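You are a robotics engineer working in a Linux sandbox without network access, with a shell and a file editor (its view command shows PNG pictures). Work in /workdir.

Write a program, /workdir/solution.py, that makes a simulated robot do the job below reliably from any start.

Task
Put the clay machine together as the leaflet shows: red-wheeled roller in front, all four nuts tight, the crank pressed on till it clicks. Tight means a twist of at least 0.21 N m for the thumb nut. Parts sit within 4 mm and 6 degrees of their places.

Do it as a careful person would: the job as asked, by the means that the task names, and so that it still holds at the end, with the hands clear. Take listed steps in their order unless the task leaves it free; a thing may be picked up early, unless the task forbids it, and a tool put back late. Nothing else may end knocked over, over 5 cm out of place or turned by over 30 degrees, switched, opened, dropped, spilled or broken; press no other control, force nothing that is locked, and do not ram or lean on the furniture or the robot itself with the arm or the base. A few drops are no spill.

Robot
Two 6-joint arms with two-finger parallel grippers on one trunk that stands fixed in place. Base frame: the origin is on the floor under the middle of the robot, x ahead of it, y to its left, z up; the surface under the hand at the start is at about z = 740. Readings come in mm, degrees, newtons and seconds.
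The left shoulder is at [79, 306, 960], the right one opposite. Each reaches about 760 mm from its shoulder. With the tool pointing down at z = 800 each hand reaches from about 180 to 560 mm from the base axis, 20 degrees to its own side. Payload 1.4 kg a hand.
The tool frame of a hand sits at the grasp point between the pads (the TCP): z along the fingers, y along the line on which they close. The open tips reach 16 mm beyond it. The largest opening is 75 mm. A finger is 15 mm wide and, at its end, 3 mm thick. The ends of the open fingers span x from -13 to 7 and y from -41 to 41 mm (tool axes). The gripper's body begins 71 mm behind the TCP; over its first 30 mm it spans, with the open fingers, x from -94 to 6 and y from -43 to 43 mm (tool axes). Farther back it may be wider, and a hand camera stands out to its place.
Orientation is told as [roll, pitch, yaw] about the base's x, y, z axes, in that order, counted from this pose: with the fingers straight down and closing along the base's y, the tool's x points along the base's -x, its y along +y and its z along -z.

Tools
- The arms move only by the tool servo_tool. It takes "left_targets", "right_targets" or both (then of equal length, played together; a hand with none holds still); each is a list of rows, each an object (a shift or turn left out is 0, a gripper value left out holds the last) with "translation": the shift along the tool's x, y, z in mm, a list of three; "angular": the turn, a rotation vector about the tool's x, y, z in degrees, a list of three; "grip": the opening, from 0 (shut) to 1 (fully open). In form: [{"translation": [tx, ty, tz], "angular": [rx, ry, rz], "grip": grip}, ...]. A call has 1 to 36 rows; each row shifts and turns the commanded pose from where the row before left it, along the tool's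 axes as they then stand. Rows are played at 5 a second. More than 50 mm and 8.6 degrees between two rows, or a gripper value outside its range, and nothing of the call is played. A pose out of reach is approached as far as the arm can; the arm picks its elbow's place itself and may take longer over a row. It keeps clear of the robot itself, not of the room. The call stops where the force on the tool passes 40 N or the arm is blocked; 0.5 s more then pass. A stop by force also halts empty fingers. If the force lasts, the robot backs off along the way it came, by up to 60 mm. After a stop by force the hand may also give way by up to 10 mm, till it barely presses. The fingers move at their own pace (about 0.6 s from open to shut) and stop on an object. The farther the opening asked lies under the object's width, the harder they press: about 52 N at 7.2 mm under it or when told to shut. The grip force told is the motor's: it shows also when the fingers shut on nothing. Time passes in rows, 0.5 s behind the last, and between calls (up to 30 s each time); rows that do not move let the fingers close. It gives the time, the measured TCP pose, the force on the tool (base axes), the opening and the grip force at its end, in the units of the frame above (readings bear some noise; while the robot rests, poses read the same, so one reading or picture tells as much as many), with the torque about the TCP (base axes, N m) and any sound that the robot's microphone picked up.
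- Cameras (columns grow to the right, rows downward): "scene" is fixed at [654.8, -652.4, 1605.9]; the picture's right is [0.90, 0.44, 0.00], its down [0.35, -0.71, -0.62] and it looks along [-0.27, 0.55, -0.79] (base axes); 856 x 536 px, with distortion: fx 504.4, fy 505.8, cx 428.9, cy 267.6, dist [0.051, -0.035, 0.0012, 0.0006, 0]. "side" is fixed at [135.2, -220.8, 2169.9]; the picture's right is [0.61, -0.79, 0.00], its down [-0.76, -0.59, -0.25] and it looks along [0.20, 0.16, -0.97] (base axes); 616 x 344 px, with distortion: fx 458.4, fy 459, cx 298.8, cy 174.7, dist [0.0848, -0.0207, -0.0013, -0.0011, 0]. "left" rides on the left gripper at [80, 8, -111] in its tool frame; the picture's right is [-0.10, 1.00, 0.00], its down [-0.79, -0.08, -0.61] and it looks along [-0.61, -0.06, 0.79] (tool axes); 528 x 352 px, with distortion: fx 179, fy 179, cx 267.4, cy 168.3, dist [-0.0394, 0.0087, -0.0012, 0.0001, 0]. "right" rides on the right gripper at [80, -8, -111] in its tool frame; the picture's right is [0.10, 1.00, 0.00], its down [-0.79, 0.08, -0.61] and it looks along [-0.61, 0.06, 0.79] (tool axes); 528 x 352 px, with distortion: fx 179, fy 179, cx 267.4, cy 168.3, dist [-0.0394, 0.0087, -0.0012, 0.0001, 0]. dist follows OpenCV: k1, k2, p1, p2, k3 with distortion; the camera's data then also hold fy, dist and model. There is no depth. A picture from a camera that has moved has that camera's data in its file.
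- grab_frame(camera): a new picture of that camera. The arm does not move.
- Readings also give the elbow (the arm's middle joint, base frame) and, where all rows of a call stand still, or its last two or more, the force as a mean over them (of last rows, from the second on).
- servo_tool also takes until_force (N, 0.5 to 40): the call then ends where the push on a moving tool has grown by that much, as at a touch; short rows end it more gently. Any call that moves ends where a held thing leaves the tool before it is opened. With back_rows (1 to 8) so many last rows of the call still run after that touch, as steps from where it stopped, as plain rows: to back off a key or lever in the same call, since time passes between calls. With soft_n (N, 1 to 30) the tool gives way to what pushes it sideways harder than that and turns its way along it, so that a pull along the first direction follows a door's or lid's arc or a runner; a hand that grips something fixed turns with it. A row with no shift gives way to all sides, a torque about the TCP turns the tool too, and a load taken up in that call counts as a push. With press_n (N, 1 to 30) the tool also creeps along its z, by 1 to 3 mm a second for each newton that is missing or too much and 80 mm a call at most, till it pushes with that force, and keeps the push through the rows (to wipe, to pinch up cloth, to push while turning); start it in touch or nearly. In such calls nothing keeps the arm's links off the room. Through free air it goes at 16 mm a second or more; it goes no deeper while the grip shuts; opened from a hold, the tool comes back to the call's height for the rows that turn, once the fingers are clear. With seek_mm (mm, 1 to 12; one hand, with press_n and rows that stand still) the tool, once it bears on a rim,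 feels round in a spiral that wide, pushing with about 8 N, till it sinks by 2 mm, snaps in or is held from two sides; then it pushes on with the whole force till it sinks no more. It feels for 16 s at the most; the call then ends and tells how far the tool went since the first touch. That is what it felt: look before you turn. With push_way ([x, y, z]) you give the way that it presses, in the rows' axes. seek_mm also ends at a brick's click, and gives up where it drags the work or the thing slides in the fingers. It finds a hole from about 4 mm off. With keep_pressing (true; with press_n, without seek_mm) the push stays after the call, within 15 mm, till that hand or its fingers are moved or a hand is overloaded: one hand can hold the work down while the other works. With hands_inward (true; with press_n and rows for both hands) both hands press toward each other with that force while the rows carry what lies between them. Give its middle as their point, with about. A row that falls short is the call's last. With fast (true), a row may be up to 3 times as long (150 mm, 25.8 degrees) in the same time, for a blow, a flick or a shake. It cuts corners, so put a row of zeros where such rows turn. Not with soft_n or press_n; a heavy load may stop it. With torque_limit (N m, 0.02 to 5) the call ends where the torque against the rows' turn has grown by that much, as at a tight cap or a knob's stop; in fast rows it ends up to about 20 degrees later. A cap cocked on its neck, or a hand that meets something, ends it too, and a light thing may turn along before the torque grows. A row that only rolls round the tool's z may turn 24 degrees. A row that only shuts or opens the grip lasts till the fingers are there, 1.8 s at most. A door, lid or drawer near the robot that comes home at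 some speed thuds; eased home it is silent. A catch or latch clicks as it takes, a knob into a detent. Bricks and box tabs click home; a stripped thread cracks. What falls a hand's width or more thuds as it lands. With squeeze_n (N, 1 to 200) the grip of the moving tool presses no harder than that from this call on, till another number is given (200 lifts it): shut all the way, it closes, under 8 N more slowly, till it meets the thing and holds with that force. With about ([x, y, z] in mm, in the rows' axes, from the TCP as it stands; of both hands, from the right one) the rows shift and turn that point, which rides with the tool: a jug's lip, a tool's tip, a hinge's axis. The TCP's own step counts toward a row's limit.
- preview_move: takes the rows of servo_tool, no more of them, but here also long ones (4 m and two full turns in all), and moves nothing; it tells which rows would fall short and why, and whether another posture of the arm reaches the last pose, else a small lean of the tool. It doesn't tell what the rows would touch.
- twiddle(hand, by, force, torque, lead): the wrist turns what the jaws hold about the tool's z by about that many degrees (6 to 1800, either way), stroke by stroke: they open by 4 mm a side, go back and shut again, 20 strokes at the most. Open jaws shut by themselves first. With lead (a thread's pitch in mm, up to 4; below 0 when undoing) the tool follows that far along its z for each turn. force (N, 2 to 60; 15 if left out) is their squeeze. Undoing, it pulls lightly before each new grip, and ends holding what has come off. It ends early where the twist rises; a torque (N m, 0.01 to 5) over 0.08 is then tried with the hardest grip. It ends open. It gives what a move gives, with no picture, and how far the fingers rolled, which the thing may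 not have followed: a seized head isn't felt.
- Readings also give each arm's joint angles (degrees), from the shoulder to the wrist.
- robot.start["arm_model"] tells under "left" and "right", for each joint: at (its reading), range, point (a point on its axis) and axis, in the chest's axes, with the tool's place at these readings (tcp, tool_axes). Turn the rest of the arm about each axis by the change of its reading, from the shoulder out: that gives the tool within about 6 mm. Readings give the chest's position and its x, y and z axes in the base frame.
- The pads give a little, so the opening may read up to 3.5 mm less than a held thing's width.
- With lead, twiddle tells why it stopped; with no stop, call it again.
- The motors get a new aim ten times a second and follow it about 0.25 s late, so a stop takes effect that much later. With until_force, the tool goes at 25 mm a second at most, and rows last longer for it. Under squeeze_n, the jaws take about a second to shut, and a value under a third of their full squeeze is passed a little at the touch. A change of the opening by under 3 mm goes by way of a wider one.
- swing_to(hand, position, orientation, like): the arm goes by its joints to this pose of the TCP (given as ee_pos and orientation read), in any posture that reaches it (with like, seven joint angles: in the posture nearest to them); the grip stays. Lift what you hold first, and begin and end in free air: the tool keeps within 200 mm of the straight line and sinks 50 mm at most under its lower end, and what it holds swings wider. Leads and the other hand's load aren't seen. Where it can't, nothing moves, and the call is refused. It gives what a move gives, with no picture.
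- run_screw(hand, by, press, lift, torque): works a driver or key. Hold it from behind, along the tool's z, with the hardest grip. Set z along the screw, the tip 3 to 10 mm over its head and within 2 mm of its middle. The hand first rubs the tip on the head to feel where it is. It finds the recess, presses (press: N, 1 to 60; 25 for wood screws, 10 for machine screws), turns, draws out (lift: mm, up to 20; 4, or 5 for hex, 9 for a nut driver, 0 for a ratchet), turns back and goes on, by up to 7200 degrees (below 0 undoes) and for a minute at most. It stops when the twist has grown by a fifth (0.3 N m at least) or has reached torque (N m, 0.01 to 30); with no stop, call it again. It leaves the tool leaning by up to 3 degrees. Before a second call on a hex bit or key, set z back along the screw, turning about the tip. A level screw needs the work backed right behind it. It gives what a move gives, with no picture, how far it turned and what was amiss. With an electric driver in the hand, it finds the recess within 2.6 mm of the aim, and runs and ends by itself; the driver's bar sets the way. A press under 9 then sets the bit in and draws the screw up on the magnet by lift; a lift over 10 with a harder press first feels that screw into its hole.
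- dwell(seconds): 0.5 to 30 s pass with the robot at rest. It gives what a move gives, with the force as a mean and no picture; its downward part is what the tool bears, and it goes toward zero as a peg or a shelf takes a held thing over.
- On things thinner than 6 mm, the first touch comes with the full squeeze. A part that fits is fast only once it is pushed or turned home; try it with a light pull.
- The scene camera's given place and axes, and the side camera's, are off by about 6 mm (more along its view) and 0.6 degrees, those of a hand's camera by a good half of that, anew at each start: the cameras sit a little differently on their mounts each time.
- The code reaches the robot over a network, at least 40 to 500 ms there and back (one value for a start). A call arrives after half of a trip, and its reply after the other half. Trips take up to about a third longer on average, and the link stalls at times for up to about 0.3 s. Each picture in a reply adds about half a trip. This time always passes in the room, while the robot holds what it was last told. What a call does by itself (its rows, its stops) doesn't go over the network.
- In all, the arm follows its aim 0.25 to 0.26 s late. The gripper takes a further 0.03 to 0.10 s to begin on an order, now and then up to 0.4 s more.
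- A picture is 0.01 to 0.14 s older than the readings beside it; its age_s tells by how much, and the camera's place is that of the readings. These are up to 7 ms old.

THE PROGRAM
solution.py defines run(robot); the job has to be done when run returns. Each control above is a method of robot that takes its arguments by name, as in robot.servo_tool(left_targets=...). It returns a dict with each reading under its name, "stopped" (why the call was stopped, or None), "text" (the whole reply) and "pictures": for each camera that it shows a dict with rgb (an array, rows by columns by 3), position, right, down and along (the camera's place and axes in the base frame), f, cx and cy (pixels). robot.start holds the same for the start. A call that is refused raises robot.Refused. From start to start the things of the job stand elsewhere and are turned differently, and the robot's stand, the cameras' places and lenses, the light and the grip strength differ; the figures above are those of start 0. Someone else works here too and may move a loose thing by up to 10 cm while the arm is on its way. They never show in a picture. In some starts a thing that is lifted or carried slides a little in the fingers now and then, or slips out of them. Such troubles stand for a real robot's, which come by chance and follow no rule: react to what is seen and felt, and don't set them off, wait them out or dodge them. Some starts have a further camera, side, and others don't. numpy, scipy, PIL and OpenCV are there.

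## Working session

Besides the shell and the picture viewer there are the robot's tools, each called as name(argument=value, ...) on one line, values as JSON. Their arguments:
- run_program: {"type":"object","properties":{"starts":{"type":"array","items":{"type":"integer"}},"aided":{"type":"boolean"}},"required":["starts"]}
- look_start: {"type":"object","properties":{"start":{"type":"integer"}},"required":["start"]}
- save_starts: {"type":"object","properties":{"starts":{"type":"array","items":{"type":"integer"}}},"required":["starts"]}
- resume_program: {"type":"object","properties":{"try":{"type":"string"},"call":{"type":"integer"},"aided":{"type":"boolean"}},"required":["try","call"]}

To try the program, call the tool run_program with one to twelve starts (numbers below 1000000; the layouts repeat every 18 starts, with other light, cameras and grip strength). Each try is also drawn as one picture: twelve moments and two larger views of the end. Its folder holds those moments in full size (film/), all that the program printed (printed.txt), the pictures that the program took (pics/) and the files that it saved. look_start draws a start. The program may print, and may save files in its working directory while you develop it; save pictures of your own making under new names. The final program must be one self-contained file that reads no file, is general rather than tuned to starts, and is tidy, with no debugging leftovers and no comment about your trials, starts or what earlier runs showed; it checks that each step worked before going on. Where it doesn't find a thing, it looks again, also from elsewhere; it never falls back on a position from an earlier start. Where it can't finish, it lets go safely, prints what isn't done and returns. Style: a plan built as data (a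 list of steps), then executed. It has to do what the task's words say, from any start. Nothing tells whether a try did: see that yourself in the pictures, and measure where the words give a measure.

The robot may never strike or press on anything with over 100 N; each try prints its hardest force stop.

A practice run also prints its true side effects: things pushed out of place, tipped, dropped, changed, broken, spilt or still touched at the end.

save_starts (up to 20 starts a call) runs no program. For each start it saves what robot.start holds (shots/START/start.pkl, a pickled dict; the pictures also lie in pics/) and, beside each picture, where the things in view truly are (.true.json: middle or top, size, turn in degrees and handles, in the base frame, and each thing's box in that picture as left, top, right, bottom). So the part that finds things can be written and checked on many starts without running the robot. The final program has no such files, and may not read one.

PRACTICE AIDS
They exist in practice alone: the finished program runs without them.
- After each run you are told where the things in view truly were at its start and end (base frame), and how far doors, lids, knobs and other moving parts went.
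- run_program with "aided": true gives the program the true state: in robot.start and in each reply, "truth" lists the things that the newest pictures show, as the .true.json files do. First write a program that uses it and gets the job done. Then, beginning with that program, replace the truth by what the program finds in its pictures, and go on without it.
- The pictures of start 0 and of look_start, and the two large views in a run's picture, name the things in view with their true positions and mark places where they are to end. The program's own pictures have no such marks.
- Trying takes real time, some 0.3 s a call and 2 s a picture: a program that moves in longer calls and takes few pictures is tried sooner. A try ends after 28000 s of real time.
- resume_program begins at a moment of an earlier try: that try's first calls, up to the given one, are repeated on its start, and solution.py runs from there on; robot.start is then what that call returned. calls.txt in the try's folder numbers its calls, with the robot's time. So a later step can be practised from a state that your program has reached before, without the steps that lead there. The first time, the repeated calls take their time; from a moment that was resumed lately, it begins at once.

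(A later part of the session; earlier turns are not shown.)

```bash
cd /workdir; cat src/30_view.py src/32_calibration.py src/35_finding.py
```

```text
# ---------------------------------------------------------------- pictures and edge fitting

class View:
    """One picture with its lens, prepared for measuring edges."""

    def __init__(self, picture):
        self.rgb = picture["rgb"]
        self.size = np.array(self.rgb.shape[1::-1])
        self.focal = np.array([picture["f"], picture.get("fy", picture["f"])])
        self.centre = np.array([picture["cx"], picture["cy"]])
        self.lens = np.array(picture.get("dist", np.zeros(5)), float)
        axes = np.array([picture["right"], picture["down"], picture["along"]], float).T
        self.camera = pose(picture["position"], Rotation.from_matrix(axes).as_matrix())
        smooth = cv2.GaussianBlur(self.rgb.astype(np.float32), (0, 0), 0.6)
        mixing = np.array([[0.33, 0.34, 0.33], [0.7, -0.7, 0], [0.35, 0.35, -0.7]], np.float32)
        self.channels = smooth @ mixing.T
        self.brightness = cv2.GaussianBlur(self.channels[..., 0], (0, 0), 3)
        self.free = np.ones(self.rgb.shape[:2], np.uint8)
        self.forget()

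    def forget(self):
        """Drops the maps that were worked out from the picture; they take much memory."""
        self.maps, self.tints = {}, {}
        return self

    def project(self, points):
        """Pixels of points that are given in the camera's axes."""
        x, y = np.moveaxis(np.clip(points[..., :2] / np.maximum(points[..., 2:], 1), -2.2, 2.2), -1, 0)
        k1, k2, p1, p2 = self.lens[:4]
        r2 = x * x + y * y
        near = np.minimum(r2, 4.0 if self.focal[0] < 250 else 1.3)
        radial = 1 + k1 * near + k2 * near * near
        bent = np.stack([x * radial + 2 * p1 * x * y + p2 * (r2 + 2 * x * x),
                         y * radial + p1 * (r2 + 2 * y * y) + 2 * p2 * x * y], -1)
        return bent * self.focal + self.centre

    def rays(self, pixels):
        """Directions, in the camera's axes, of the given pixels."""
        matrix = np.array([[self.focal[0], 0, self.centre[0]], [0, self.focal[1], self.centre[1]], [0, 0, 1]])
        flat = cv2.undistortPoints(np.array(pixels, float).reshape(-1, 1, 2), matrix, self.lens).reshape(-1, 2)
        return np.c_[flat, np.ones(len(flat))]

    def sample(self, image, pixels, how=cv2.INTER_LINEAR):
        spots = np.asarray(pixels, np.float32).reshape(-1, 2)
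        grid = np.pad(spots, ((0, 64 - len(spots) % 64), (0, 0))).reshape(-1, 64, 2)
        values = cv2.remap(image, grid, None, how, borderMode=cv2.BORDER_REPLICATE).reshape(-1, *image.shape[2:])
        return values[:len(spots)].reshape(np.shape(pixels)[:-1] + image.shape[2:])

    def mask_gripper(self, tool, width):
        """Leaves out what the gripper covers; tool is its pose in the camera's axes."""
        covered = np.zeros_like(self.free)
        body = [(6, y, z) for y in (-width / 2 - 27, width / 2 + 27) for z in (-65, -120)]
        pieces = [np.vstack(pair) for side in (-1, 1) for sections in [finger_sections(width, side)]
                  for pair in zip(sections, sections[1:])]
        for corners in [*pieces, body, [(6, y, z) for y in (-46, 46) for z in (-69, -190)]]:
            pixels = self.project(carry(tool, corners)).astype(np.float32)
            cv2.fillConvexPoly(covered, np.rint(cv2.convexHull(pixels)).astype(int), 1)
        self.free = 1 - cv2.dilate(covered, cv2.getStructuringElement(cv2.MORPH_ELLIPSE, (5, 5)))
        self.forget()

    def shows(self, points):
        pixels = self.project(points)
        inside = (points[:, 2] > 15) & (pixels > 2).all(1) & (pixels < self.size - 3).all(1)
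        return inside & (self.sample(self.free, pixels, cv2.INTER_NEAREST) > 0)

    def visible_edges(self, shape, place, others=(), whole=False):
        """Edge points and directions of a shape at a place (camera axes) that nothing covers, or only itself."""
        eye = inverse(place)[:3, 3]
        points, tangents = shape.contours(eye)
        seen = carry(place, points)
        keep = (whole | self.shows(seen)) & ~shape.hides(eye, points)
        for other, other_place in others:
            back = inverse(other_place)
            keep[keep] = ~other.hides(back[:3, 3], carry(back, seen[keep]), 0.3)
        cells = np.floor(self.project(seen[keep]) / 1.6) @ (1, 4096)
        apart = np.flatnonzero(keep)[np.sort(np.unique(cells, return_index=True)[1])]
        return points[apart], tangents[apart]

    def normals(self, seen, directions):
        along = unit(self.project(seen + 0.2 * directions) - self.project(seen))
        return np.c_[-along[:, 1], along[:, 0]]

    def edge_peaks(self, pixels, normals, reach):
        """Offsets and strengths of the edges met along each normal, up to reach pixels away."""
        steps = np.arange(-reach - 1, reach + 1.01, 0.5)
        line = pixels[:, None] + steps[None, :, None] * normals[:, None]
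        along = (normals[:, ::-1] * [1, -1])[:, None]
        profile = sum(self.sample(self.channels, line + k * along, cv2.INTER_CUBIC) for k in (-1.2, 0, 1.2)) / 3
        slope = np.linalg.norm(profile[:, 2:] - profile[:, :-2], axis=2)
        before, here, after = slope[:, :-2], slope[:, 1:-1], slope[:, 2:]
        offsets = steps[2:-2] + 0.25 * (after - before) / np.maximum(2 * here - before - after, 1e-6)
        contrast = here / (self.sample(self.brightness, line[:, 2:-2]) + 25)
        peak = (here > before) & (here >= after) & (contrast > 0.014)
        peak &= self.sample(self.free, line[:, 2:-2], cv2.INTER_NEAREST) > 0
        return np.where(peak, offsets, 0), np.where(peak, contrast / (contrast + 0.04), 0)

    def edge_maps(self, blur):
        """For eight directions, how near each pixel lies to an edge that runs that way."""
        if blur not in self.maps:
            gx, gy = (cv2.Sobel(self.channels, cv2.CV_32F, *order, scale=0.125) for order in ((1, 0), (0, 1)))
            xx, xy, yy = (gx * gx).sum(2), (gx * gy).sum(2), (gy * gy).sum(2)
            angle, slope = 0.5 * np.arctan2(2 * xy, xx - yy), np.sqrt(xx + yy)
            rows, columns = np.indices(slope.shape, np.float32)
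            ahead, behind = (cv2.remap(slope, columns + k * np.cos(angle), rows + k * np.sin(angle), cv2.INTER_LINEAR)
                             for k in (1, -1))
            contrast = np.maximum(slope / (self.brightness + 25) - 0.012, 0)
            strength = contrast / (contrast + 0.03) * (slope >= np.maximum(ahead, behind))
            layers = self.maps[blur] = np.empty((8, *slope.shape), np.float32)
            for way, layer in enumerate(layers):
                aligned = strength * np.cos(angle - way * np.pi / 8) ** 16
                layer[:] = np.minimum(2.5 * blur * cv2.GaussianBlur(aligned, (0, 0), blur), 1) * self.free
            layers -= 0.6 * layers.mean(0)
        return self.maps[blur]

    def edge_score(self, pixels, normals, blur):
        """The mean support that sets of edge pixels (last but one axis) find in the picture."""
        ways = np.rint(np.arctan2(normals[..., 1], normals[..., 0]) * 8 / np.pi).astype(int) % 8
        spots = np.rint(pixels).astype(int)
        inside = ((spots >= 0) & (spots < self.size)).all(-1)
        spots = np.clip(spots, 0, self.size - 1)
        return (self.edge_maps(blur)[ways, spots[..., 1], spots[..., 0]] * inside).mean(-1)


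class Fit:
    """A shape's place in the camera's axes, with its covariance and how well the edges agree."""

    def __init__(self, place, covariance=np.eye(6) * 1e6, score=0.0, count=0):
        self.place, self.covariance, self.score, self.count = place, covariance, score, count
        self.support = (score - 0.2) * count


def match_edges(view, points, tangents, place, reach):
    """Measures the picture's edges near the given ones, and how these move with the pose."""
    seen = carry(place, points)
    pixels = view.project(seen)
    normals = view.normals(seen, tangents @ place[:3, :3].T)
    slope = np.stack([((view.project(seen + 0.1 * axis) - pixels) * normals).sum(1) for axis in place[:3, :3].T], 1)
    jacobian = 10 * np.c_[slope, np.cross(points, slope)]
    return (jacobian, *view.edge_peaks(pixels, normals, reach))


def best_peaks(offsets, strengths, predicted, width):
    misses = offsets - predicted[:, None]
    weights = strengths / (1 + (misses / width) ** 2) ** 2
    rows, pick = np.arange(len(offsets)), weights.argmax(1)
    return offsets[rows, pick], weights[rows, pick]


def fit_shape(view, shape, guess, sigma, others=(), start=None, widths=(3.0, 1.8, 1.0, 0.7)):
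    """Moves a shape from its guessed place until its edges lie on the picture's.

    sigma is how far the guess may be off: six deviations in the shape's axes, or a covariance.
    """
    prior = np.linalg.inv(np.diag(sigma ** 2) if np.ndim(sigma) == 1 else sigma)
    place = guess if start is None else start
    for width in widths:
        points, tangents = view.visible_edges(shape, place, others)
        if len(points) < 12:
            return Fit(guess)
        jacobian, offsets, strengths = match_edges(view, points, tangents, place, np.ceil(2 * width + 1))
        drift, step = as_six(inverse(guess) @ place), np.zeros(6)
        trust = 1 / (0.6 + 0.5 * width) ** 2
        for _ in range(6):
            found, weights = best_peaks(offsets, strengths, jacobian @ step, width)
            information = trust * (jacobian.T * weights) @ jacobian + prior
            step = np.linalg.solve(information, trust * jacobian.T @ (weights * found) - prior @ drift)
        place = place @ nudge(step)
    score = best_peaks(offsets, strengths, jacobian @ step, 1.2)[1].mean()
    return Fit(place, np.linalg.inv(information), score, len(points))


def thin_out(count, most):
    return np.linspace(0, count - 1, min(count, most)).astype(int)


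def in_lots(function, stack, size=300):
    return np.concatenate([function(stack[first:first + size]) for first in range(0, len(stack), size)])


def sweep(view, shape, guess, reach, roll, others=(), keep=4):
    """The most promising places that turning the camera by up to reach and roll degrees gives a shape."""
    points, tangents = view.visible_edges(shape, guess, others)
    if len(points) < 12:
        return []
    some = thin_out(len(points), 90)
    seen, directions = carry(guess, points[some]), tangents[some] @ guess[:3, :3].T
    sight = unit(seen.mean(0))
    across = unit(np.cross(sight, EY))
    pitch = np.degrees(2.2 / view.focal[0])
    pans = np.arange(-np.ceil(reach / pitch), np.ceil(reach / pitch) + 1) * pitch
    rolls = np.arange(-np.ceil(roll / 3), np.ceil(roll / 3) + 1) * 3
    grid = np.stack(np.meshgrid(pans, pans, rolls), -1).reshape(-1, 3)
    turns = Rotation.from_rotvec(grid @ [across, np.cross(sight, across), sight], degrees=True).as_matrix()
    normals = view.normals(seen, directions)
    scores = in_lots(lambda lot: view.edge_score(view.project(seen @ lot.transpose(0, 2, 1)), normals, 2.0), turns)
    places = []
    while len(places) < keep and scores.max() > 0:
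        best = scores.argmax()
        places.append(pose(rotation=turns[best]) @ guess)
        scores[np.linalg.norm((grid - grid[best]) / [pitch, pitch, 4], axis=1) < 2.1] = 0
    return places
# ---------------------------------------------------------------- where the hand truly is

class Calibration:
    """Learns, from sightings of the machine's frame, how one arm differs from its readings.

    The unknowns are the place of the arm's base, each joint's offset, scale and play, and the tool's seat.
    """

    BASE, OFFSET, SCALE, PLAY, SEAT = (slice(6 * i, 6 * i + 6) for i in range(5))
    USUAL = np.r_[np.zeros(12), [0.008, 0.01, 0.005, 0, 0, 0], [-0.18, -0.08, 0, 0, -0.08, -0.12], np.zeros(6)]
    SPREAD = np.r_[spread([11, 11, 7], [0.3, 0.3, 0.8]), [1.2, 1.2, 1.2, 4, 4, 4], [0.008] * 6,
                   [0.1, 0.06, 0.03, 0.05, 0.1, 0.1], spread(0.8, 0.3)]

    def __init__(self, linkage, pivot):
        self.linkage, self.pivot = linkage, pivot
        self.levers = np.radians(linkage.jacobian(linkage.zero)[:3])
        self.values = self.USUAL.copy()
        self.covariance = np.diag(self.SPREAD ** 2)
        self.sightings = []

    def stand(self, values=None):
        """Where the robot's own base frame lies."""
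        return self.pivot @ nudge((self.values if values is None else values)[self.BASE]) @ inverse(self.pivot)

    def ends(self, values):
        """The base's and the seat's corrections; the base takes back most of what the offsets shift the tool by."""
        return pose(-self.levers @ values[self.OFFSET]) @ self.stand(values), nudge(values[self.SEAT])

    def true_angles(self, angles, slack, values):
        return (angles + values[self.OFFSET] + values[self.SCALE] * (angles - self.linkage.zero)
                + values[self.PLAY] * slack)

    def tool(self, angles, slack=0, values=None):
        """The tool's true pose for read joint angles; slack tells on which side each joint's play lies."""
        values = self.values if values is None else values
        base, seat = self.ends(values)
        return base @ self.linkage.forward(self.true_angles(angles, slack, values)) @ seat

    def angles(self, tool, slack=0):
        """The joint readings at which the tool truly has the given pose."""
        values, zero = self.values, self.linkage.zero
        base, seat = self.ends(values)
        true = self.linkage.solve(inverse(base) @ tool @ inverse(seat))
        return zero + (true - zero - values[self.OFFSET] - values[self.PLAY] * slack) / (1 + values[self.SCALE])

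    def slopes(self, angles, slack, held):
        """Where things at the poses held (tool axes) lie, and how that changes with each unknown."""
        places = self.tool(angles, slack) @ held
        backs = np.linalg.inv(places)
        changes = [as_six(backs @ self.tool(angles, slack, self.values + step) @ held) / step.sum()
                   for step in np.diag(self.SPREAD * 1e-3)]
        return places, np.stack(changes, -1)

    def doubt(self, angles, slack, held):
        """The covariance, in its own axes, of the place of a thing that is seen from the tool."""
        slope = self.slopes(angles, slack, held)[1]
        return slope @ self.covariance @ slope.T + self.jitter(slope)

    def jitter(self, slopes):
        loose = 0.07 * slopes[..., self.OFFSET]
        return loose @ np.swapaxes(loose, -1, -2) + np.diag(spread(0.3, 0.06) ** 2)

    def learn(self, angles, slack, held, covariance, place):
        """Takes in that a thing at a known place was seen at the pose held, in the tool's axes."""
        self.sightings.append((angles, slack, held, 3 * covariance, inverse(place)))
        angles, slack, held, covariances, backs = map(np.array, zip(*self.sightings))
        trust = np.ones(len(angles))
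        for round_ in range(5):
            places, slopes = self.slopes(angles, slack, held)
            misses = as_six(backs @ places)
            weights = np.linalg.inv(covariances + self.jitter(slopes))
            if round_ > 1:
                trust = 1 / (1 + np.einsum("ni,nij,nj->n", misses, weights, misses) / 15)
            weighted = trust[:, None, None] * np.swapaxes(slopes, 1, 2) @ weights
            self.covariance = np.linalg.inv((weighted @ slopes).sum(0) + np.diag(self.SPREAD ** -2))
            pull = np.einsum("nij,nj->i", weighted, misses) + (self.values - self.USUAL) / self.SPREAD ** 2
            self.values = self.values - self.covariance @ pull
# ---------------------------------------------------------------- finding things on the table

def table_search(view, shape, centre, reach, yaws, keep=2):
    """The most promising level places of a shape near a point."""
    back = inverse(view.camera)
    step = 2.2 * carry(back, centre)[2] / view.focal[0]
    grid = lattice(span(reach, step), span(reach, step), [0])
    found = []
    for yaw in yaws:
        place = back @ flat_pose(*centre, yaw)
        points, tangents = view.visible_edges(shape, place)
        if len(points) >= 12:
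            some = thin_out(len(points), 120)
            seen = carry(place, points[some])
            normals = view.normals(seen, tangents[some] @ place[:3, :3].T)
            scores = in_lots(lambda lot: view.edge_score(view.project(seen + lot[:, None]), normals, 2.0), grid @ back[:3, :3].T)
            found.append((scores.max(), flat_pose(*(centre + grid[scores.argmax()]), yaw)))
    return [place for _, place in sorted(found, key=lambda pair: -pair[0])[:keep]]


def frames_in(view):
    """Places at which the frame fits the teal patches of a picture, each with its score."""
    red, green, blue = np.moveaxis(view.rgb.astype(float), -1, 0)
    teal = (green - red > 0.22 * green + 3) & (blue > 0.7 * green) & (blue < 1.25 * green)
    teal = cv2.morphologyEx(teal.astype(np.uint8) * view.free, cv2.MORPH_CLOSE, np.ones((3, 3)))
    _, _, sizes, middles = cv2.connectedComponentsWithStats(teal)
    for patch in 1 + np.argsort(-sizes[1:, cv2.CC_STAT_AREA])[:3]:
        ray, eye = view.camera[:3, :3] @ view.rays(middles[patch])[0], view.camera[:3, 3]
        centre = eye + ray * (TABLE + 25 - eye[2]) / ray[2] - 25 * EZ
        if ray[2] < 0 and np.hypot(*centre[:2]) < 850:
            for guess in table_search(view, FRAME.shape, centre, 45, np.arange(-70, 71, 5)):
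                for shift in (0, -18, 18):
                    fit = fit_shape(view, FRAME.shape, inverse(view.camera) @ guess @ pose((0, shift, 0)),
                                    spread([20, 20, 1], [0.3, 0.3, 10]))
                    if fit.score > 0.45:
                        yield fit.score, levelled(view.camera @ fit.place, TABLE)


def leaflet_in(views, frame):
    """The place, behind the frame, at which the leaflet's outline fits the pictures best."""
    centre, yaws = carry(frame, (270, 0, 0)), yaw_of(frame) + span(12, 3)
    places = [place for view in views for place in table_search(view, LEAFLET.shape, centre, 170, yaws, 1)]

    def fits(place):
        return [fit_shape(view, LEAFLET.shape, inverse(view.camera) @ place, spread([6, 6, 2], [0.3, 0.3, 2]))
                for view in views]

    best = max(map(fits, places), key=lambda found: sum(max(fit.support, 0) for fit in found))
    fit, view = max(zip(best, views), key=lambda pair: pair[0].support)
    return levelled(view.camera @ fit.place, TABLE)


def ramp(values, low, high):
    return np.clip((values - low) / (high - low), 0, 1)


def tints_of(view, frame):
    """How clearly each pixel has each of the parts' colours, judged against the table's."""
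    logs = np.log(cv2.GaussianBlur(view.rgb.astype(np.float32), (0, 0), 0.6) + 8)
    ground = carry(inverse(view.camera) @ frame, lattice(np.arange(-220, 170, 8), span(450, 8), [0]))
    ground = ground[view.shows(ground)]
    table = view.sample(logs, view.project(ground)) if len(ground) > 30 else logs[view.free > 0]
    red, green, blue = np.moveaxis(logs - np.median(table, axis=0), -1, 0)
    light, warm, yellow = (red + green + blue) / 3, red - green, green - blue
    body = carry(inverse(view.camera) @ frame, FRAME.shape.points[FRAME.shape.points[:, 2] < WALL_TOP + 1])
    unexplained = cv2.fillConvexPoly(np.ones_like(light), cv2.convexHull(view.project(body).astype(np.int32)), 0.4)
    plain = ramp(abs(warm), 0.25, 0.12) * ramp(abs(yellow + 0.04), 0.3, 0.16)
    return {"red": ramp(warm, 0.35, 0.6), "blue": ramp(yellow, -0.22, -0.42), "brass": ramp(yellow, 0.32, 0.48),
            "teal": ramp(warm, -0.15, -0.32) * ramp(yellow, -0.35, -0.2) * unexplained,
            "dark": plain * ramp(light, -0.35, -0.6), "pale": plain * ramp(light, -0.1, 0.15),
            "grey": plain * ramp(light, -1.0, -0.6), "table": plain * ramp(abs(light), 0.6, 0.35)}


def paint_share(view, place, colour, spots):
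    """How well the picture has a colour at the spots of a part that lies at a place (camera axes)."""
    spots = carry(place, spots)
    spots = spots[view.shows(spots)]
    return view.sample(view.tints[colour], view.project(spots)).mean() if len(spots) else 0.5


def surround(kind):
    """Spots on the table all around a part."""
    angles, middle = np.arange(24) * np.pi / 12, kind.shape.middle[:2]
    ring = middle + np.c_[np.cos(angles), np.sin(angles)] * (kind.shape.high[:2] - middle + 22)
    return np.c_[ring, np.full(len(ring), -kind.rest)]


@cache
def outline_of(kind):
    """Points and directions of a part's outline as it is seen from above."""
    eye = np.array([0, 0, 5000.0])
    points, tangents = kind.shape.contours(eye)
    keep = (abs(points[:, 2] - kind.top) < (7 if kind.tips else 1)) & (abs(tangents[:, 2]) < 0.5) & ~kind.shape.hides(eye, points)
    some = np.flatnonzero(keep)[thin_out(keep.sum(), 48)]
    return points[some], tangents[some]


def likely_places(view, kind, area, reach):
    """Slides a part's outline and colour over the table as the picture shows it; gives level places, best first.

    The search covers reach (x, y) millimetres to either side of the pose area.
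    """
    cell, pad = 3, 38
    rows, columns = (2 * (np.array(reach) // cell + pad) + 1).astype(int)
    grid = lattice((np.arange(rows) - rows // 2) * cell, (np.arange(columns) - columns // 2) * cell, [kind.rest + kind.top])
    plane = inverse(view.camera) @ area
    seen = carry(plane, grid)
    shown = np.flatnonzero(view.shows(seen) & (np.linalg.norm(seen, axis=1) < 4.5 * view.focal[0]))
    if len(shown) < 100:
        return
    pixels = view.project(seen[shown])
    slopes = [view.project(seen[shown] + plane[:3, axis]) - pixels for axis in (0, 1)]
    layers = np.zeros((9, rows * columns), np.float32)
    for way, angle in enumerate(np.arange(8) * np.pi / 8):
        along = np.cos(angle) * slopes[0] + np.sin(angle) * slopes[1]
        layers[way, shown] = view.edge_score(pixels[:, None], along[:, None, ::-1] * [-1, 1], 1.6)
    layers[8, shown] = view.tints[kind.paint[0]][tuple(np.rint(pixels[:, ::-1]).astype(int).T)]
    layers = layers.reshape(9, rows, columns)

    def gather(ways, points):
        total = np.zeros((rows - 2 * pad, columns - 2 * pad), np.float32)
        for way, (i, j) in zip(ways, np.rint(points[:, :2] / cell).astype(int)):
            total += layers[way, pad + i:rows - pad + i, pad + j:columns - pad + j]
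        return total / len(points)

    points, tangents = outline_of(kind)
    step = np.degrees(6 / np.linalg.norm(points[:, :2], axis=1).max())
    best = turned = 0
    for yaw in np.arange(0, 360 / len(kind.turns), step):
        rotation = turn(EZ, yaw).T
        ways = np.rint(np.arctan2(*(tangents @ rotation)[:, 1::-1].T) * 8 / np.pi).astype(int) % 8
        score = (gather(ways, points @ rotation) + 0.05) * gather([8] * len(points), kind.paint[1] @ rotation)
        best, turned = np.maximum(best, score), np.where(score > best, yaw, turned)
    while best.max() > 0.11:
        i, j = np.unravel_index(best.argmax(), best.shape)
        yield area @ flat_pose(*grid[(i + pad) * columns + j + pad, :2], kind.rest, turned[i, j])
        best[max(i - 6, 0):i + 7, max(j - 6, 0):j + 7] = 0


def parts_in(view, kinds, area, reach, standing):
    """Loose parts that a picture seems to show, each with how convincing it is; standing things may hide them."""
    back = inverse(view.camera)
    screens = [(thing.kind.shape, back @ thing.place) for thing in standing]
    margins = [{LEAFLET: 4, SHOULDERS: -25}.get(thing.kind, -3) for thing in standing]
    for kind in kinds:
        vacant = (place for place in islice(likely_places(view, kind, area, reach), 30)
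                  if not any(map(Thing(kind, place).overlaps, standing, margins)))
        for place in islice(vacant, kind.count + 2):
            fit = max((fit_shape(view, kind.shape, back @ place @ flat_pose(0, 0, 0, flip),
                                 spread([6, 6, 1.5], [0.7, 0.7, 5]), screens)
                       for flip in ((0, 180) if kind is COVER else (0,))), key=lambda fit: fit.support)
            whole = len(view.visible_edges(kind.shape, fit.place, whole=True)[0])
            merit = (fit.score - 0.3) * min(fit.count / (0.8 * whole + 4), 1) ** 2
            merit *= paint_share(view, fit.place, *kind.paint)
            if kind.paint[0] not in ("red", "blue", "teal"):
                merit *= ramp(paint_share(view, fit.place, "table", surround(kind)), 0.3, 0.55)
            if merit > 0.04:
                yield merit, Thing(kind, levelled(view.camera @ fit.place, TABLE + kind.rest))


def alike(a, b):
    """Whether two sightings may be of one and the same part."""
    period = 360 / len(a.kind.turns)
    twist = abs(wrap((yaw_of(a.place) - yaw_of(b.place)) * 360 / period)) * period / 360
    return a.kind is b.kind and a.distance(b.place) < 18 and twist < 12


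def agree_on(sightings, wanted, least):
    """The most convincing parts that do not overlap; wanted gives the number of each kind."""
    groups = []
    for merit, thing in sorted(sightings, key=lambda sighting: -sighting[0]):
        group = next((group for group in groups if alike(group[0][1], thing)), None)
        if group is None:
            groups.append(group := [])
        group.append((merit, thing))
    chosen = []
    for merit, thing in sorted(((sum(merit * 0.6 ** rank for rank, (merit, _) in enumerate(group)), group[0][1])
                                for group in groups), key=lambda pair: -pair[0]):
        thing.merit = merit  # dev
        room = sum(other.kind.part is thing.kind.part for other in chosen) < wanted[thing.kind.part]
        if merit > least and room and not any(thing.overlaps(other) for other in chosen):
            chosen.append(thing)
    return chosen
```

```bash
cd /workdir; cat src/20_linkage.py src/22_drive.py src/40_hand.py
```

```text
# ---------------------------------------------------------------- arm kinematics

JOINTS = [0, 1, 3, 4, 5, 6]


def angle_about(axis, a, b):
    """The turn about an axis, in degrees, that brings direction a to direction b."""
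    return np.degrees(np.arctan2(np.cross(a, b) @ axis, (a * b).sum(-1) - (a @ axis) * (b @ axis)))


def moved(motions, vector, weight=1):
    """A point (weight 1) or a direction (weight 0) after each of the motions."""
    return motions[..., :3, :3] @ vector + weight * motions[..., :3, 3]


class Linkage:
    """The nominal geometry of one arm; angles and poses may come in stacks."""

    def __init__(self, start, side):
        model = start["arm_model"][side]
        self.chest = chest = pose(start["chest position"], Rotation.from_matrix(np.transpose(start["chest axes"])).as_matrix())
        self.zero = np.array(model["at"])[JOINTS]
        self.limits = np.array(model["range"])[JOINTS]
        self.points = carry(chest, np.array(model["point"])[JOINTS])
        self.axes = unit(np.array(model["axis"])[JOINTS] @ chest[:3, :3].T)
        self.home = chest @ pose(model["tcp"], Rotation.from_matrix(np.transpose(model["tool_axes"])).as_matrix())
        self.twists = np.zeros((6, 4, 4))
        for twist, axis, point in zip(self.twists, self.axes, self.points):
            twist[:3, :3], twist[:3, 3] = np.cross(np.eye(3), axis), np.cross(point, axis)

    def spin(self, joint, degrees):
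        angle, twist = np.radians(degrees)[..., None, None], self.twists[joint]
        return np.eye(4) + np.sin(angle) * twist + (1 - np.cos(angle)) * (twist @ twist)

    def links(self, angles):
        """How each link has moved from where the model shows it."""
        motions = [self.spin(0, angles[..., 0] - self.zero[0])]
        for joint in range(1, 6):
            motions.append(motions[-1] @ self.spin(joint, angles[..., joint] - self.zero[joint]))
        return motions

    def forward(self, angles):
        return self.links(angles)[-1] @ self.home

    def jacobian(self, angles):
        """Shift (mm) and turn (radians) of the tool for one radian of each joint, in the base's axes."""
        motions = self.links(angles)
        tool = (motions[-1] @ self.home)[:3, 3]
        axes = np.array([moved(motion, axis, 0) for motion, axis in zip(motions, self.axes)])
        points = np.array([moved(motion, point) for motion, point in zip(motions, self.points)])
        return np.c_[np.cross(axes, tool - points), axes].T

    def solve(self, tool):
        """Joint angles for tool poses. Beyond its reach the arm comes out stretched straight."""
        points, axes, normal = self.points, self.axes, self.axes[1]
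        wrist = points[4] + axes[4] * ((points[5] - points[4]) @ axes[4])
        motion = tool @ inverse(self.home)
        base = angle_about(axes[0], wrist - points[0], moved(motion, wrist) - points[0])
        motion = self.spin(0, -base) @ motion
        last = moved(motion, axes[5], 0)
        lean = np.degrees(np.arcsin(np.clip(last @ normal, -1, 1)) - np.arcsin(axes[5] @ normal))
        lean = lean * np.sign(np.cross(axes[4], axes[5]) @ normal)
        pitch = angle_about(normal, moved(self.spin(4, lean), axes[5], 0), last)
        rest = self.spin(4, -lean) @ self.spin(3, -pitch) @ motion
        roll = angle_about(axes[5], axes[4], moved(rest, axes[4], 0))
        upper, fore = points[2] - points[1], points[3] - points[2]
        span = moved(motion, wrist) + moved(self.spin(3, pitch), points[3] - wrist, 0) - points[1]
        bend = ((span ** 2).sum(-1) - upper @ upper - fore @ fore) / (2 * np.sqrt((upper @ upper) * (fore @ fore)))
        elbow = np.degrees(np.arccos(np.clip(bend, -1, 1))) - angle_about(normal, upper, fore)
        shoulder = angle_about(normal, upper + moved(self.spin(2, elbow), fore, 0), span)
        return wrap(self.zero + np.stack([base, shoulder, elbow, pitch - shoulder - elbow, lean, roll], -1))
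# ---------------------------------------------------------------- moving the joints

STIFFNESS = np.array([80, 80, 80, 12, 10, 10]) * 1000.0


def read_pose(reply, side):
    rotation = Rotation.from_euler("xyz", reply[side + "_orientation"], degrees=True).as_matrix()
    return pose(reply[side + "_ee_pos"], rotation * [-1, 1, -1])


def eased(count):
    share = np.linspace(0, 1, count + 1)[1:]
    return share * share * (3 - 2 * share)


class Drive:
    """Moves one arm through joint angles, leading each joint by the lag that friction and load cause."""

    def __init__(self, robot, side):
        self.robot, self.side = robot, side
        self.linkage = Linkage(robot.start, side)
        self.lag = np.array([0.4, 1.55, 0.85, 0.85, 0.9, 0.95])
        self.sag = np.zeros(6)
        self.weight = 0.0
        self.adrift = False
        self.heard = ""
        self.slack = np.zeros(6)
        self.aim = self.angles = self.linkage.solve(read_pose(robot.start, side))
        self.read(robot.start)

    def read(self, reply):
        before, self.reply = self.angles, reply
        self.angles = self.linkage.solve(read_pose(reply, self.side))
        self.slack = np.clip(self.slack + (self.angles - before) / 0.2, -1, 1)
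        self.width = reply[self.side + "_width"]
        self.torque = np.array(reply[self.side + "_ft_torque"])
        self.heard += str(reply.get("heard") or "")

    def rows_to(self, aim):
        """The rows that lead from the present aim to the next."""
        count = 1
        while True:
            poses = self.linkage.forward(np.linspace(self.aim, aim, count + 1))
            steps = as_six(np.linalg.inv(poses[:-1]) @ poses[1:])
            shifts, turns = steps[:, :3], np.degrees(steps[:, 3:])
            if np.linalg.norm(shifts, axis=1).max() < 49 and np.linalg.norm(turns, axis=1).max() < 8.5:
                self.aim = aim
                return [{"translation": s.tolist(), "angular": t.tolist()} for s, t in zip(shifts, turns)]
            count += 1

    def send(self, aims, openings=None, **options):
        """Plays the aims, with the openings (mm) that are given by index; tells whether all were played."""
        waiting = list(enumerate(aims))
        while waiting:
            rows = []
            while waiting and len(rows) < 33:
                index, aim = waiting.pop(0)
                rows += self.rows_to(aim)
                if openings and index in openings:
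                    rows[-1]["grip"] = float(np.clip(openings[index] / 75, 0, 1))
            self.read(self.robot.servo_tool(**{self.side + "_targets": rows}, **options))
            if self.reply["stopped"] or any("out of reach" in key for key in self.reply):
                self.adrift = True
                return False
        return True

    def relax(self, openings=None, anyway=False):
        """Takes the aim back to where the arm is, so that it stops pressing."""
        self.send([self.aim if self.adrift else self.resting(self.angles)] * 2, openings)
        self.anchor(anyway)

    def anchor(self, anyway=False):
        """Commands the present pose outright, so that the aim is known again.

        That is needed after a call that was cut short, and now and then anyway, since the sum of many rows creeps.
        """
        if self.adrift or anyway:
            self.aim, self.adrift = self.angles if self.adrift else self.aim, False
            tool = self.linkage.forward(self.resting(self.angles))
            orientation = Rotation.from_matrix(tool[:3, :3] * [-1, 1, -1]).as_euler("xyz", degrees=True)
            with suppress(self.robot.Refused):
                self.read(self.robot.swing_to(hand=self.side, position=tool[:3, 3].tolist(), orientation=orientation.tolist(),
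                                              like=self.reply[self.side + "_joint angles"]))
                self.aim = self.linkage.solve(tool)

    def yielding(self, angles, force):
        """How far, in degrees, the aims must lead the joints for the tool to push with a force."""
        return np.degrees(np.asarray(force) @ self.linkage.jacobian(angles)[:3] / STIFFNESS)

    def resting(self, angles):
        return angles + self.sag + self.yielding(angles, self.weight * EZ)

    def leading(self, path, start):
        """Aims for a path of joint angles, and the way in which each joint moves last."""
        aims, ways, turned = [], np.zeros(6), start
        for angles in path:
            moves = abs(angles - turned) > 0.12 * (ways * (angles - turned) <= 0)
            ways = np.where(moves, np.sign(angles - turned), ways)
            turned = np.where(moves, angles, turned)
            aims.append(self.resting(angles) + ways * self.lag)
        return aims, ways

    def follow(self, path, opening=None, free=True):
        """Takes the joints along a path. In free air, what they miss by corrects the next lead."""
        self.anchor()
        aims, ways = self.leading(path, self.angles)
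        done = self.send([*aims, aims[-1], self.resting(path[-1])], None if opening is None else {0: opening})
        if done and free and path[-1][2] > 40:
            miss = np.clip(path[-1] - self.angles, -0.8, 0.8) * abs(ways)
            self.sag = np.clip(self.sag + 0.25 * miss, -3, 3)
            self.lag = np.clip(self.lag + 0.1 * miss * ways, 0.1, 2.5)
        return done
# ---------------------------------------------------------------- a hand with its camera

class Setback(Exception):
    """Something did not go as planned; the step may be tried again."""


class Failure(Exception):
    """The work cannot go on."""


def tool_pose(position, azimuth, pitch=0.0, roll=0.0):
    """The fingers point down, pitched forward toward the azimuth; roll tilts the line on which they close."""
    return pose(position, turn(EZ, azimuth) @ turn(EX, roll) @ turn(EY, -pitch) * [-1, 1, -1])


class Hand:
    """One arm, steered by where its tool truly is."""

    CRUISE = TABLE + 205
    RESERVE = np.array([2.5, 2.5, 7, 2.5, 5, 2.5])

    def __init__(self, robot, side):
        self.robot, self.side = robot, side
        self.drive = Drive(robot, side)
        self.linkage = self.drive.linkage
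        self.calibration = Calibration(self.linkage, pose((500, 0, TABLE)))
        self.parked = np.array([-45, -12, 107, 69, 90, 0.0])
        self.load = self.grip = self.grasped = self.held = None
        view, outline = View(robot.start["pictures"][side]), finger_outline(self.drive.width)
        guess = inverse(view.camera) @ read_pose(robot.start, side)
        fits = [fit_shape(view, outline, guess, spread(3, 0.4), start=s) for s in sweep(view, outline, guess, 3.5, 0)]
        self.mount = max(fits, key=lambda fit: fit.score, default=Fit(guess)).place

    def tool(self):
        return self.calibration.tool(self.drive.angles, self.drive.slack)

    def distance(self, point):
        """How far a point lies from the axis on which the whole arm turns."""
        return np.linalg.norm((point - self.linkage.points[0])[:2])

    def load_place(self):
        return self.tool() @ self.held

    def look(self):
        view = View(self.robot.grab_frame(camera=self.side)["pictures"][self.side])
        view.camera = self.tool() @ inverse(self.mount)
        view.mask_gripper(self.mount, self.drive.width)
        return view

    def room(self, tools):
        """The degrees that each joint has left at these poses, as it is read and as it truly stands."""
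        low, high = self.linkage.limits.T + [[4, 4, 28, 4, 8, 4], [-98, -4, -25, -4, -8, -4]]
        angles = np.array([self.calibration.angles(tools), self.linkage.solve(inverse(self.calibration.stand()) @ tools)])
        return np.minimum(angles - low, high - angles).min(0)

    def strain(self, tools):
        """How near its limits the arm is at these poses: zero at ease, a hundred where a joint's reserve is used up."""
        room = self.room(tools)
        cramped = 2 * np.maximum(1 - room / [32, 8, 20, 8, 8, 8], 0) ** 2
        return (cramped + 100 * np.maximum(-room / self.RESERVE, 0) ** 3).sum(-1)

    def within_reach(self, tool, shift=True):
        """The pose, tilted outward and, if it may shift, drawn in toward the shoulder as far as the arm needs."""
        inward = unit((self.linkage.points[0] - tool[:3, 3]) * [1, 1, 0])
        steps, tilts = lattice(np.arange(-60, 240, 5) if shift else [0], np.arange(0, 41, 2.5)).T
        rotations = Rotation.from_rotvec(np.outer(tilts, np.cross(EZ, inward)), degrees=True).as_matrix()
        choices = poses(tool[:3, 3] + np.outer(steps, inward), rotations @ tool[:3, :3])
        return choices[np.argmin(self.strain(choices) + abs(steps) / 25 + tilts / (8 if shift else 0.5))]

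    def line(self, start, end, pace):
        """Joint angles that take the tool straight from pose to pose, at about pace millimetres a row."""
        first, last = self.calibration.angles(np.array([start, end]))
        count = max(np.linalg.norm(end[:3, 3] - start[:3, 3]) / pace, abs(last - first).max() / 6)
        share = eased(int(count) + 3)[:, None]
        arc = self.calibration.tool(first + share * (last - first))
        straight = start[:3, 3] + share * (end[:3, 3] - start[:3, 3])
        allowed = np.minimum(self.room(arc), 0) - 1
        for bow in np.linspace(0, 1, 6):
            tools = poses(straight + bow * (arc[:, :3, 3] - straight), arc[:, :3, :3])
            if (self.room(tools) > allowed).all():
                break
        return self.calibration.angles(tools, np.clip((last - first) / 0.3, -1, 1))

    def curve(self, tools):
        """Joint angles for a close sequence of poses."""
        return self.calibration.angles(tools, np.clip(np.gradient(self.calibration.angles(tools), axis=0) / 0.1, -1, 1))

    def move(self, *targets, pace=10.0, opening=None, free=True):
        """Moves straight through the targets, as far as the arm can; tells whether it got there."""
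        corners = [self.tool(), *targets]
        return self.drive.follow(np.vstack([self.line(a, b, pace) for a, b in zip(corners, corners[1:])]), opening, free)

    def glide(self, *targets, **manner):
        """Moves straight through targets that have to be reached."""
        if (self.room(np.array(targets)) < -self.RESERVE).any():
            raise Setback(f"the {self.side} arm cannot reach there")
        if not self.move(*targets, **manner):
            raise Setback(f"the {self.side} arm was stopped ({self.drive.reply['stopped']})")

    def rise(self, height):
        """Draws the hand up, the first stretch quite straight."""
        tool = self.tool()
        self.move(self.within_reach(lifted(tool, 25), shift=False), self.within_reach(lifted(tool, height)), pace=8, free=False)

    def travel(self, target, opening=None):
        """Goes to a pose high over everything that stands on the table."""
        hanging = 0 if self.load is None else target[2, 3] - carry(target @ self.held, self.load.kind.shape.points)[:, 2].min()
        height = self.CRUISE + max(0, hanging - 35)
        corners = [self.within_reach(lifted(end, height - end[2, 3])) for end in (self.tool(), target)
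                   if end[2, 3] < height - 15]
        self.drive.anchor(anyway=True)
        self.glide(*corners, target, pace=25, opening=opening)

    def park(self):
        self.travel(self.calibration.tool(self.parked))

    def jaws(self, opening):
        """Opens or shuts the fingers; gives the width at which they stand."""
        self.drive.send([self.drive.aim] * 2, {0: opening})
        return self.drive.width

    @contextmanager
    def way_out(self, tool):
        """After a setback in a tight spot, the hand backs out to this pose with what it holds."""
        try:
            yield
        except Setback:
            self.move(tool, free=False)
            raise
```

```bash
cd /workdir; cat src/45_grasps.py
```

```text
# ---------------------------------------------------------------- choosing how to take a part

PITCHES = np.arange(-15, 61, 7.5)
IMPOSSIBLE = 40.0
WIDE = 30    # the closing jaws do not square up a part that is wider than this


@dataclass(eq=False)
class Grip:
    """One way to hold a part: the tool's pose in the part's axes, and the hold and pitch that give it."""

    tool: np.ndarray
    spot: np.ndarray
    azimuth: float
    pitch: float
    width: float
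    skew: float

    def askew(self, skew, roll):
        """The tool's pose when turned about the hold by skew and tilted across the jaws by roll."""
        about = pose(self.spot + 5 * EZ, turn(EZ, self.azimuth))
        raised = 0.35 * self.width * abs(np.sin(np.radians(roll)))
        return lifted(about @ pose(rotation=turn(EZ, skew) @ turn(EX, roll)) @ inverse(about) @ self.tool, raised)

    def resembles(self, other):
        return (self.azimuth, self.width) == (other.azimuth, other.width) and abs(self.pitch - other.pitch) < 10


@cache
def grips_of(holds):
    grips = []
    for (spot, azimuth, width, skew), pitch in product(holds, PITCHES):
        tool = tool_pose((0, 0, 0), azimuth, pitch)
        drop = -carry(tool, np.vstack(finger_sections(0, 1)))[:, 2].min()
        tool[:3, 3] = spot + drop * EZ - 0.15 * min(pitch, 45) * turn(EZ, azimuth)[:, 0]
        grips.append(Grip(tool, np.array(spot, float), azimuth, pitch, width, skew))
    return grips


def clearance(points, things):
    return min([30.0, *(thing.gap(points) for thing in things)])


def crowding(gap, wanted):
    return np.inf if gap < 0.2 * wanted else max(0.0, 1 - gap / wanted) ** 2 * 3


def hidden_share(eye, thing, others):
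    """How much of a part other things hide from a camera."""
    points, hidden = carry(thing.place, thing.kind.paint[1]), False
    for other in others:
        tall = other.place[2, 3] + other.kind.shape.high[2] > TABLE + 50
        if tall and other.distance(thing.place) < 200 or other.kind is SHOULDERS:
            back = inverse(other.place)
            hidden = hidden | other.kind.shape.hides(carry(back, eye), carry(back, points), 12 if other.kind is SHOULDERS else 2)
    return np.mean(hidden)


def cheapest(costs, extra, most=40):
    """The lowest sum of a known cost and one that is dear to find out, and its index (None if all are impossible)."""
    best, choice = IMPOSSIBLE, None
    for index in np.argsort(costs)[:most]:
        if costs[index] >= best:
            break
        total = costs[index] + extra(index)
        if total < best:
            best, choice = total, index
    return best, choice


@dataclass(eq=False)
class Way:
    """A tool pose for taking or setting down a part, with the part's place and what speaks against it."""

    cost: float = np.inf
    tool: np.ndarray = None
    place: np.ndarray = None
    opening: float = 75.0


def way_to_take(hand, thing, grip, others, near=None):
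    """The best way to take a lying part with a grip; it keeps close to the pose near, if one is given."""
    kind = thing.kind
    tilts = list(product(span(grip.skew, 9), span(4 if grip.width > WIDE else 8 if kind is COVER or kind.tips else 16, 4)))
    places = np.array([thing.place @ flat_pose(0, 0, 0, angle) for angle in kind.turns])
    tools = (places[:, None] @ np.array([grip.askew(*tilt) for tilt in tilts])).reshape(-1, 4, 4)
    skews, rolls = np.tile(tilts, (len(places), 1)).T
    costs = hand.strain(tools) + (skews / 22) ** 2 + (rolls / 9) ** 2
    costs += 0 if near is None else np.minimum(angle_between(near, tools) / 20, 3)
    needed = grip.width / np.cos(np.radians(skews)) + 24 * abs(np.tan(np.radians(skews)))
    openings = np.minimum(needed + kind.opening, 75).round()

    def crowded(index):
        points = carry(tools[index], gripper_points(openings[index]))
        body = points[np.linalg.norm(points - tools[index, :3, 3], axis=1) > 60]
        cost = crowding(min(clearance(points, others), thing.gap(body), body[:, 2].min() - TABLE), 12)
        if cost < IMPOSSIBLE:
            swung = carry(tools[index] @ inverse(grip.askew(0, rolls[index])), kind.shape.points[::5])
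            cost += 4 * (skews[index] != 0 and clearance(swung, others) < 2)
            cost += 1.5 * hidden_share((lifted(tools[index], 50) @ inverse(hand.mount))[:3, 3], thing, others)
        return cost

    cost, index = cheapest(costs, crowded)
    return Way() if index is None else Way(cost, tools[index], places[index // len(tilts)], openings[index])


def way_to_set(hand, kind, grip, goal, others, rise):
    """The best way to bring a part straight down to its goal from rise mm above it."""
    rolls = span(kind.lean, 2)
    places = np.array([goal @ flat_pose(0, 0, 0, angle) for angle in kind.turns])
    tools = (places[:, None] @ np.array([grip.askew(0, roll) for roll in rolls])).reshape(-1, 4, 4)
    costs = np.maximum(hand.strain(tools), hand.strain(lifted(tools, rise))) + np.tile(rolls / 7, len(places)) ** 2

    def crowded(index):
        points = carry(tools[index], gripper_points(round(grip.width + 6)))
        body = points[points[:, 2] > tools[index, 2, 3] + 12]
        return crowding(min(clearance(body, others), body[:, 2].min() - TABLE), 14 if kind is PAN else 8)

    cost, index = cheapest(costs, crowded)
    return Way() if index is None else Way(cost, tools[index], places[index // len(rolls)])


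@dataclass(eq=False)
class Trip:
    """One trip of a part in one hand; spot is a free place on the table, if it does not go to the machine."""

    cost: float
    hand: Hand = None
    thing: Thing = None
    grip: Grip = None
    spot: np.ndarray = None


def failures(bench, hand, grip):
    """How often the present step has gone wrong with this hand and much the same grip."""
    return sum(trip.hand is hand and trip.grip.resembles(grip) for trip in bench.failed_trips)


def free_spots(thing, others, ground):
    """Level places for a part, within the ground that is known to be table and well clear of other things."""
    low, high = ground.min_bound, ground.max_bound
    height, spots = TABLE + (WHEEL_RADIUS if thing.kind in ROLLERS else thing.kind.rest), []
    for x, y, yaw in lattice(np.arange(low[0], high[0], 30), np.arange(low[1], high[1], 30), np.arange(0, 360, 30)):
        place = flat_pose(x, y, height, yaw)
        outline = carry(place, thing.kind.shape.points[::6])
        if (outline[:, :2] @ ground.equations[:, :2].T + ground.equations[:, 2]).max() < 0:
            if clearance(outline, others) > 22:
                spots.append(place)
    return np.array(spots).reshape(-1, 4, 4)


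def way_to_tip(hand, thing, grip, spots, others):
    """The best way to set a fallen part down at one of the spots, turned past its balance."""
    kind, gripper = thing.kind, gripper_points(round(grip.width + 9))
    tipped = [pose((0, 0, -(kind.shape.points @ tip[2]).min() - kind.rest), tip) for tip in kind.tips]
    clear = [tip for tip in tipped if carry(tip @ grip.tool, gripper[gripper[:, 2] < -40])[:, 2].min() + kind.rest > 4]
    if not clear or len(spots) == 0 or kind.shape.gap(carry(grip.tool, gripper)) < 0:
        return Way()
    places = np.concatenate([spots @ tip for tip in clear])
    tools = places @ grip.tool
    handy = ((np.linalg.norm((places[:, :3, 3] - hand.linkage.points[0])[:, :2], axis=1) - 400) / 90) ** 2
    costs = np.maximum(hand.strain(tools), hand.strain(tools @ pose((0, 0, -35)))) + handy

    def crowded(index):
        return crowding(clearance(carry(tools[index], np.vstack([gripper, WRIST])), others), 20)

    cost, index = cheapest(costs + np.linalg.norm(places[:, :3, 3] - thing.place[:3, 3], axis=1) / 400, crowded, 200)
    return Way() if index is None else Way(cost, tools[index], places[index])


def plan_trip(bench, thing, holds, setting):
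    """The first trip of the best way to the machine: straight there, or by a stop on the table.

    setting(hand, grip) gives the cost of fitting the part with that grip.
    """
    options, others = list(product(bench.hands, grips_of(holds))), bench.others(thing)
    habit = np.array([((grip.pitch - 20) / 30) ** 2 + np.hypot(*grip.spot[:2]) / 50 + 0.3 * failures(bench, hand, grip) ** 2
                      for hand, grip in options])
    taking = habit + [way_to_take(hand, thing, grip, others).cost for hand, grip in options]
    proper = grips_of(holds)[:len(grips_of(thing.kind.holds))]
    fitting = habit + [setting(hand, grip) + 2 * (max(grip.pitch - 40, 0) / 8) ** 2 if grip in proper else np.inf
                       for hand, grip in options]
    best = np.argmin(taking + fitting)
    direct = Trip(taking[best] + fitting[best], options[best][0], thing, options[best][1])
    spots = free_spots(thing, others, bench.ground) if taking.min() + fitting.min() + 3 < direct.cost else []
    if len(spots) == 0:
        return direct
    there = np.array([hand.strain(spots @ grip.tool) for hand, grip in options])
    first, second = there + taking[:, None], there + fitting[:, None]

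    def crowded(index):
        laid = Thing(thing.kind, spots[index])
        (hand, grip), taker = options[first[:, index].argmin()], options[second[:, index].argmin()]
        points = carry(laid.place @ grip.tool, gripper_points(round(grip.width + 16)))
        return crowding(clearance(points, others), 15) + way_to_take(taker[0], laid, taker[1], others).cost

    distances = np.linalg.norm(spots[:, :2, 3] - thing.place[:2, 3], axis=1)
    cost, index = cheapest(first.min(0) + second.min(0) + distances / 400 + 3, crowded, 120)
    if index is None or cost >= direct.cost:
        return direct
    hand, grip = options[first[:, index].argmin()]
    return Trip(cost, hand, thing, grip, spots[index])
```

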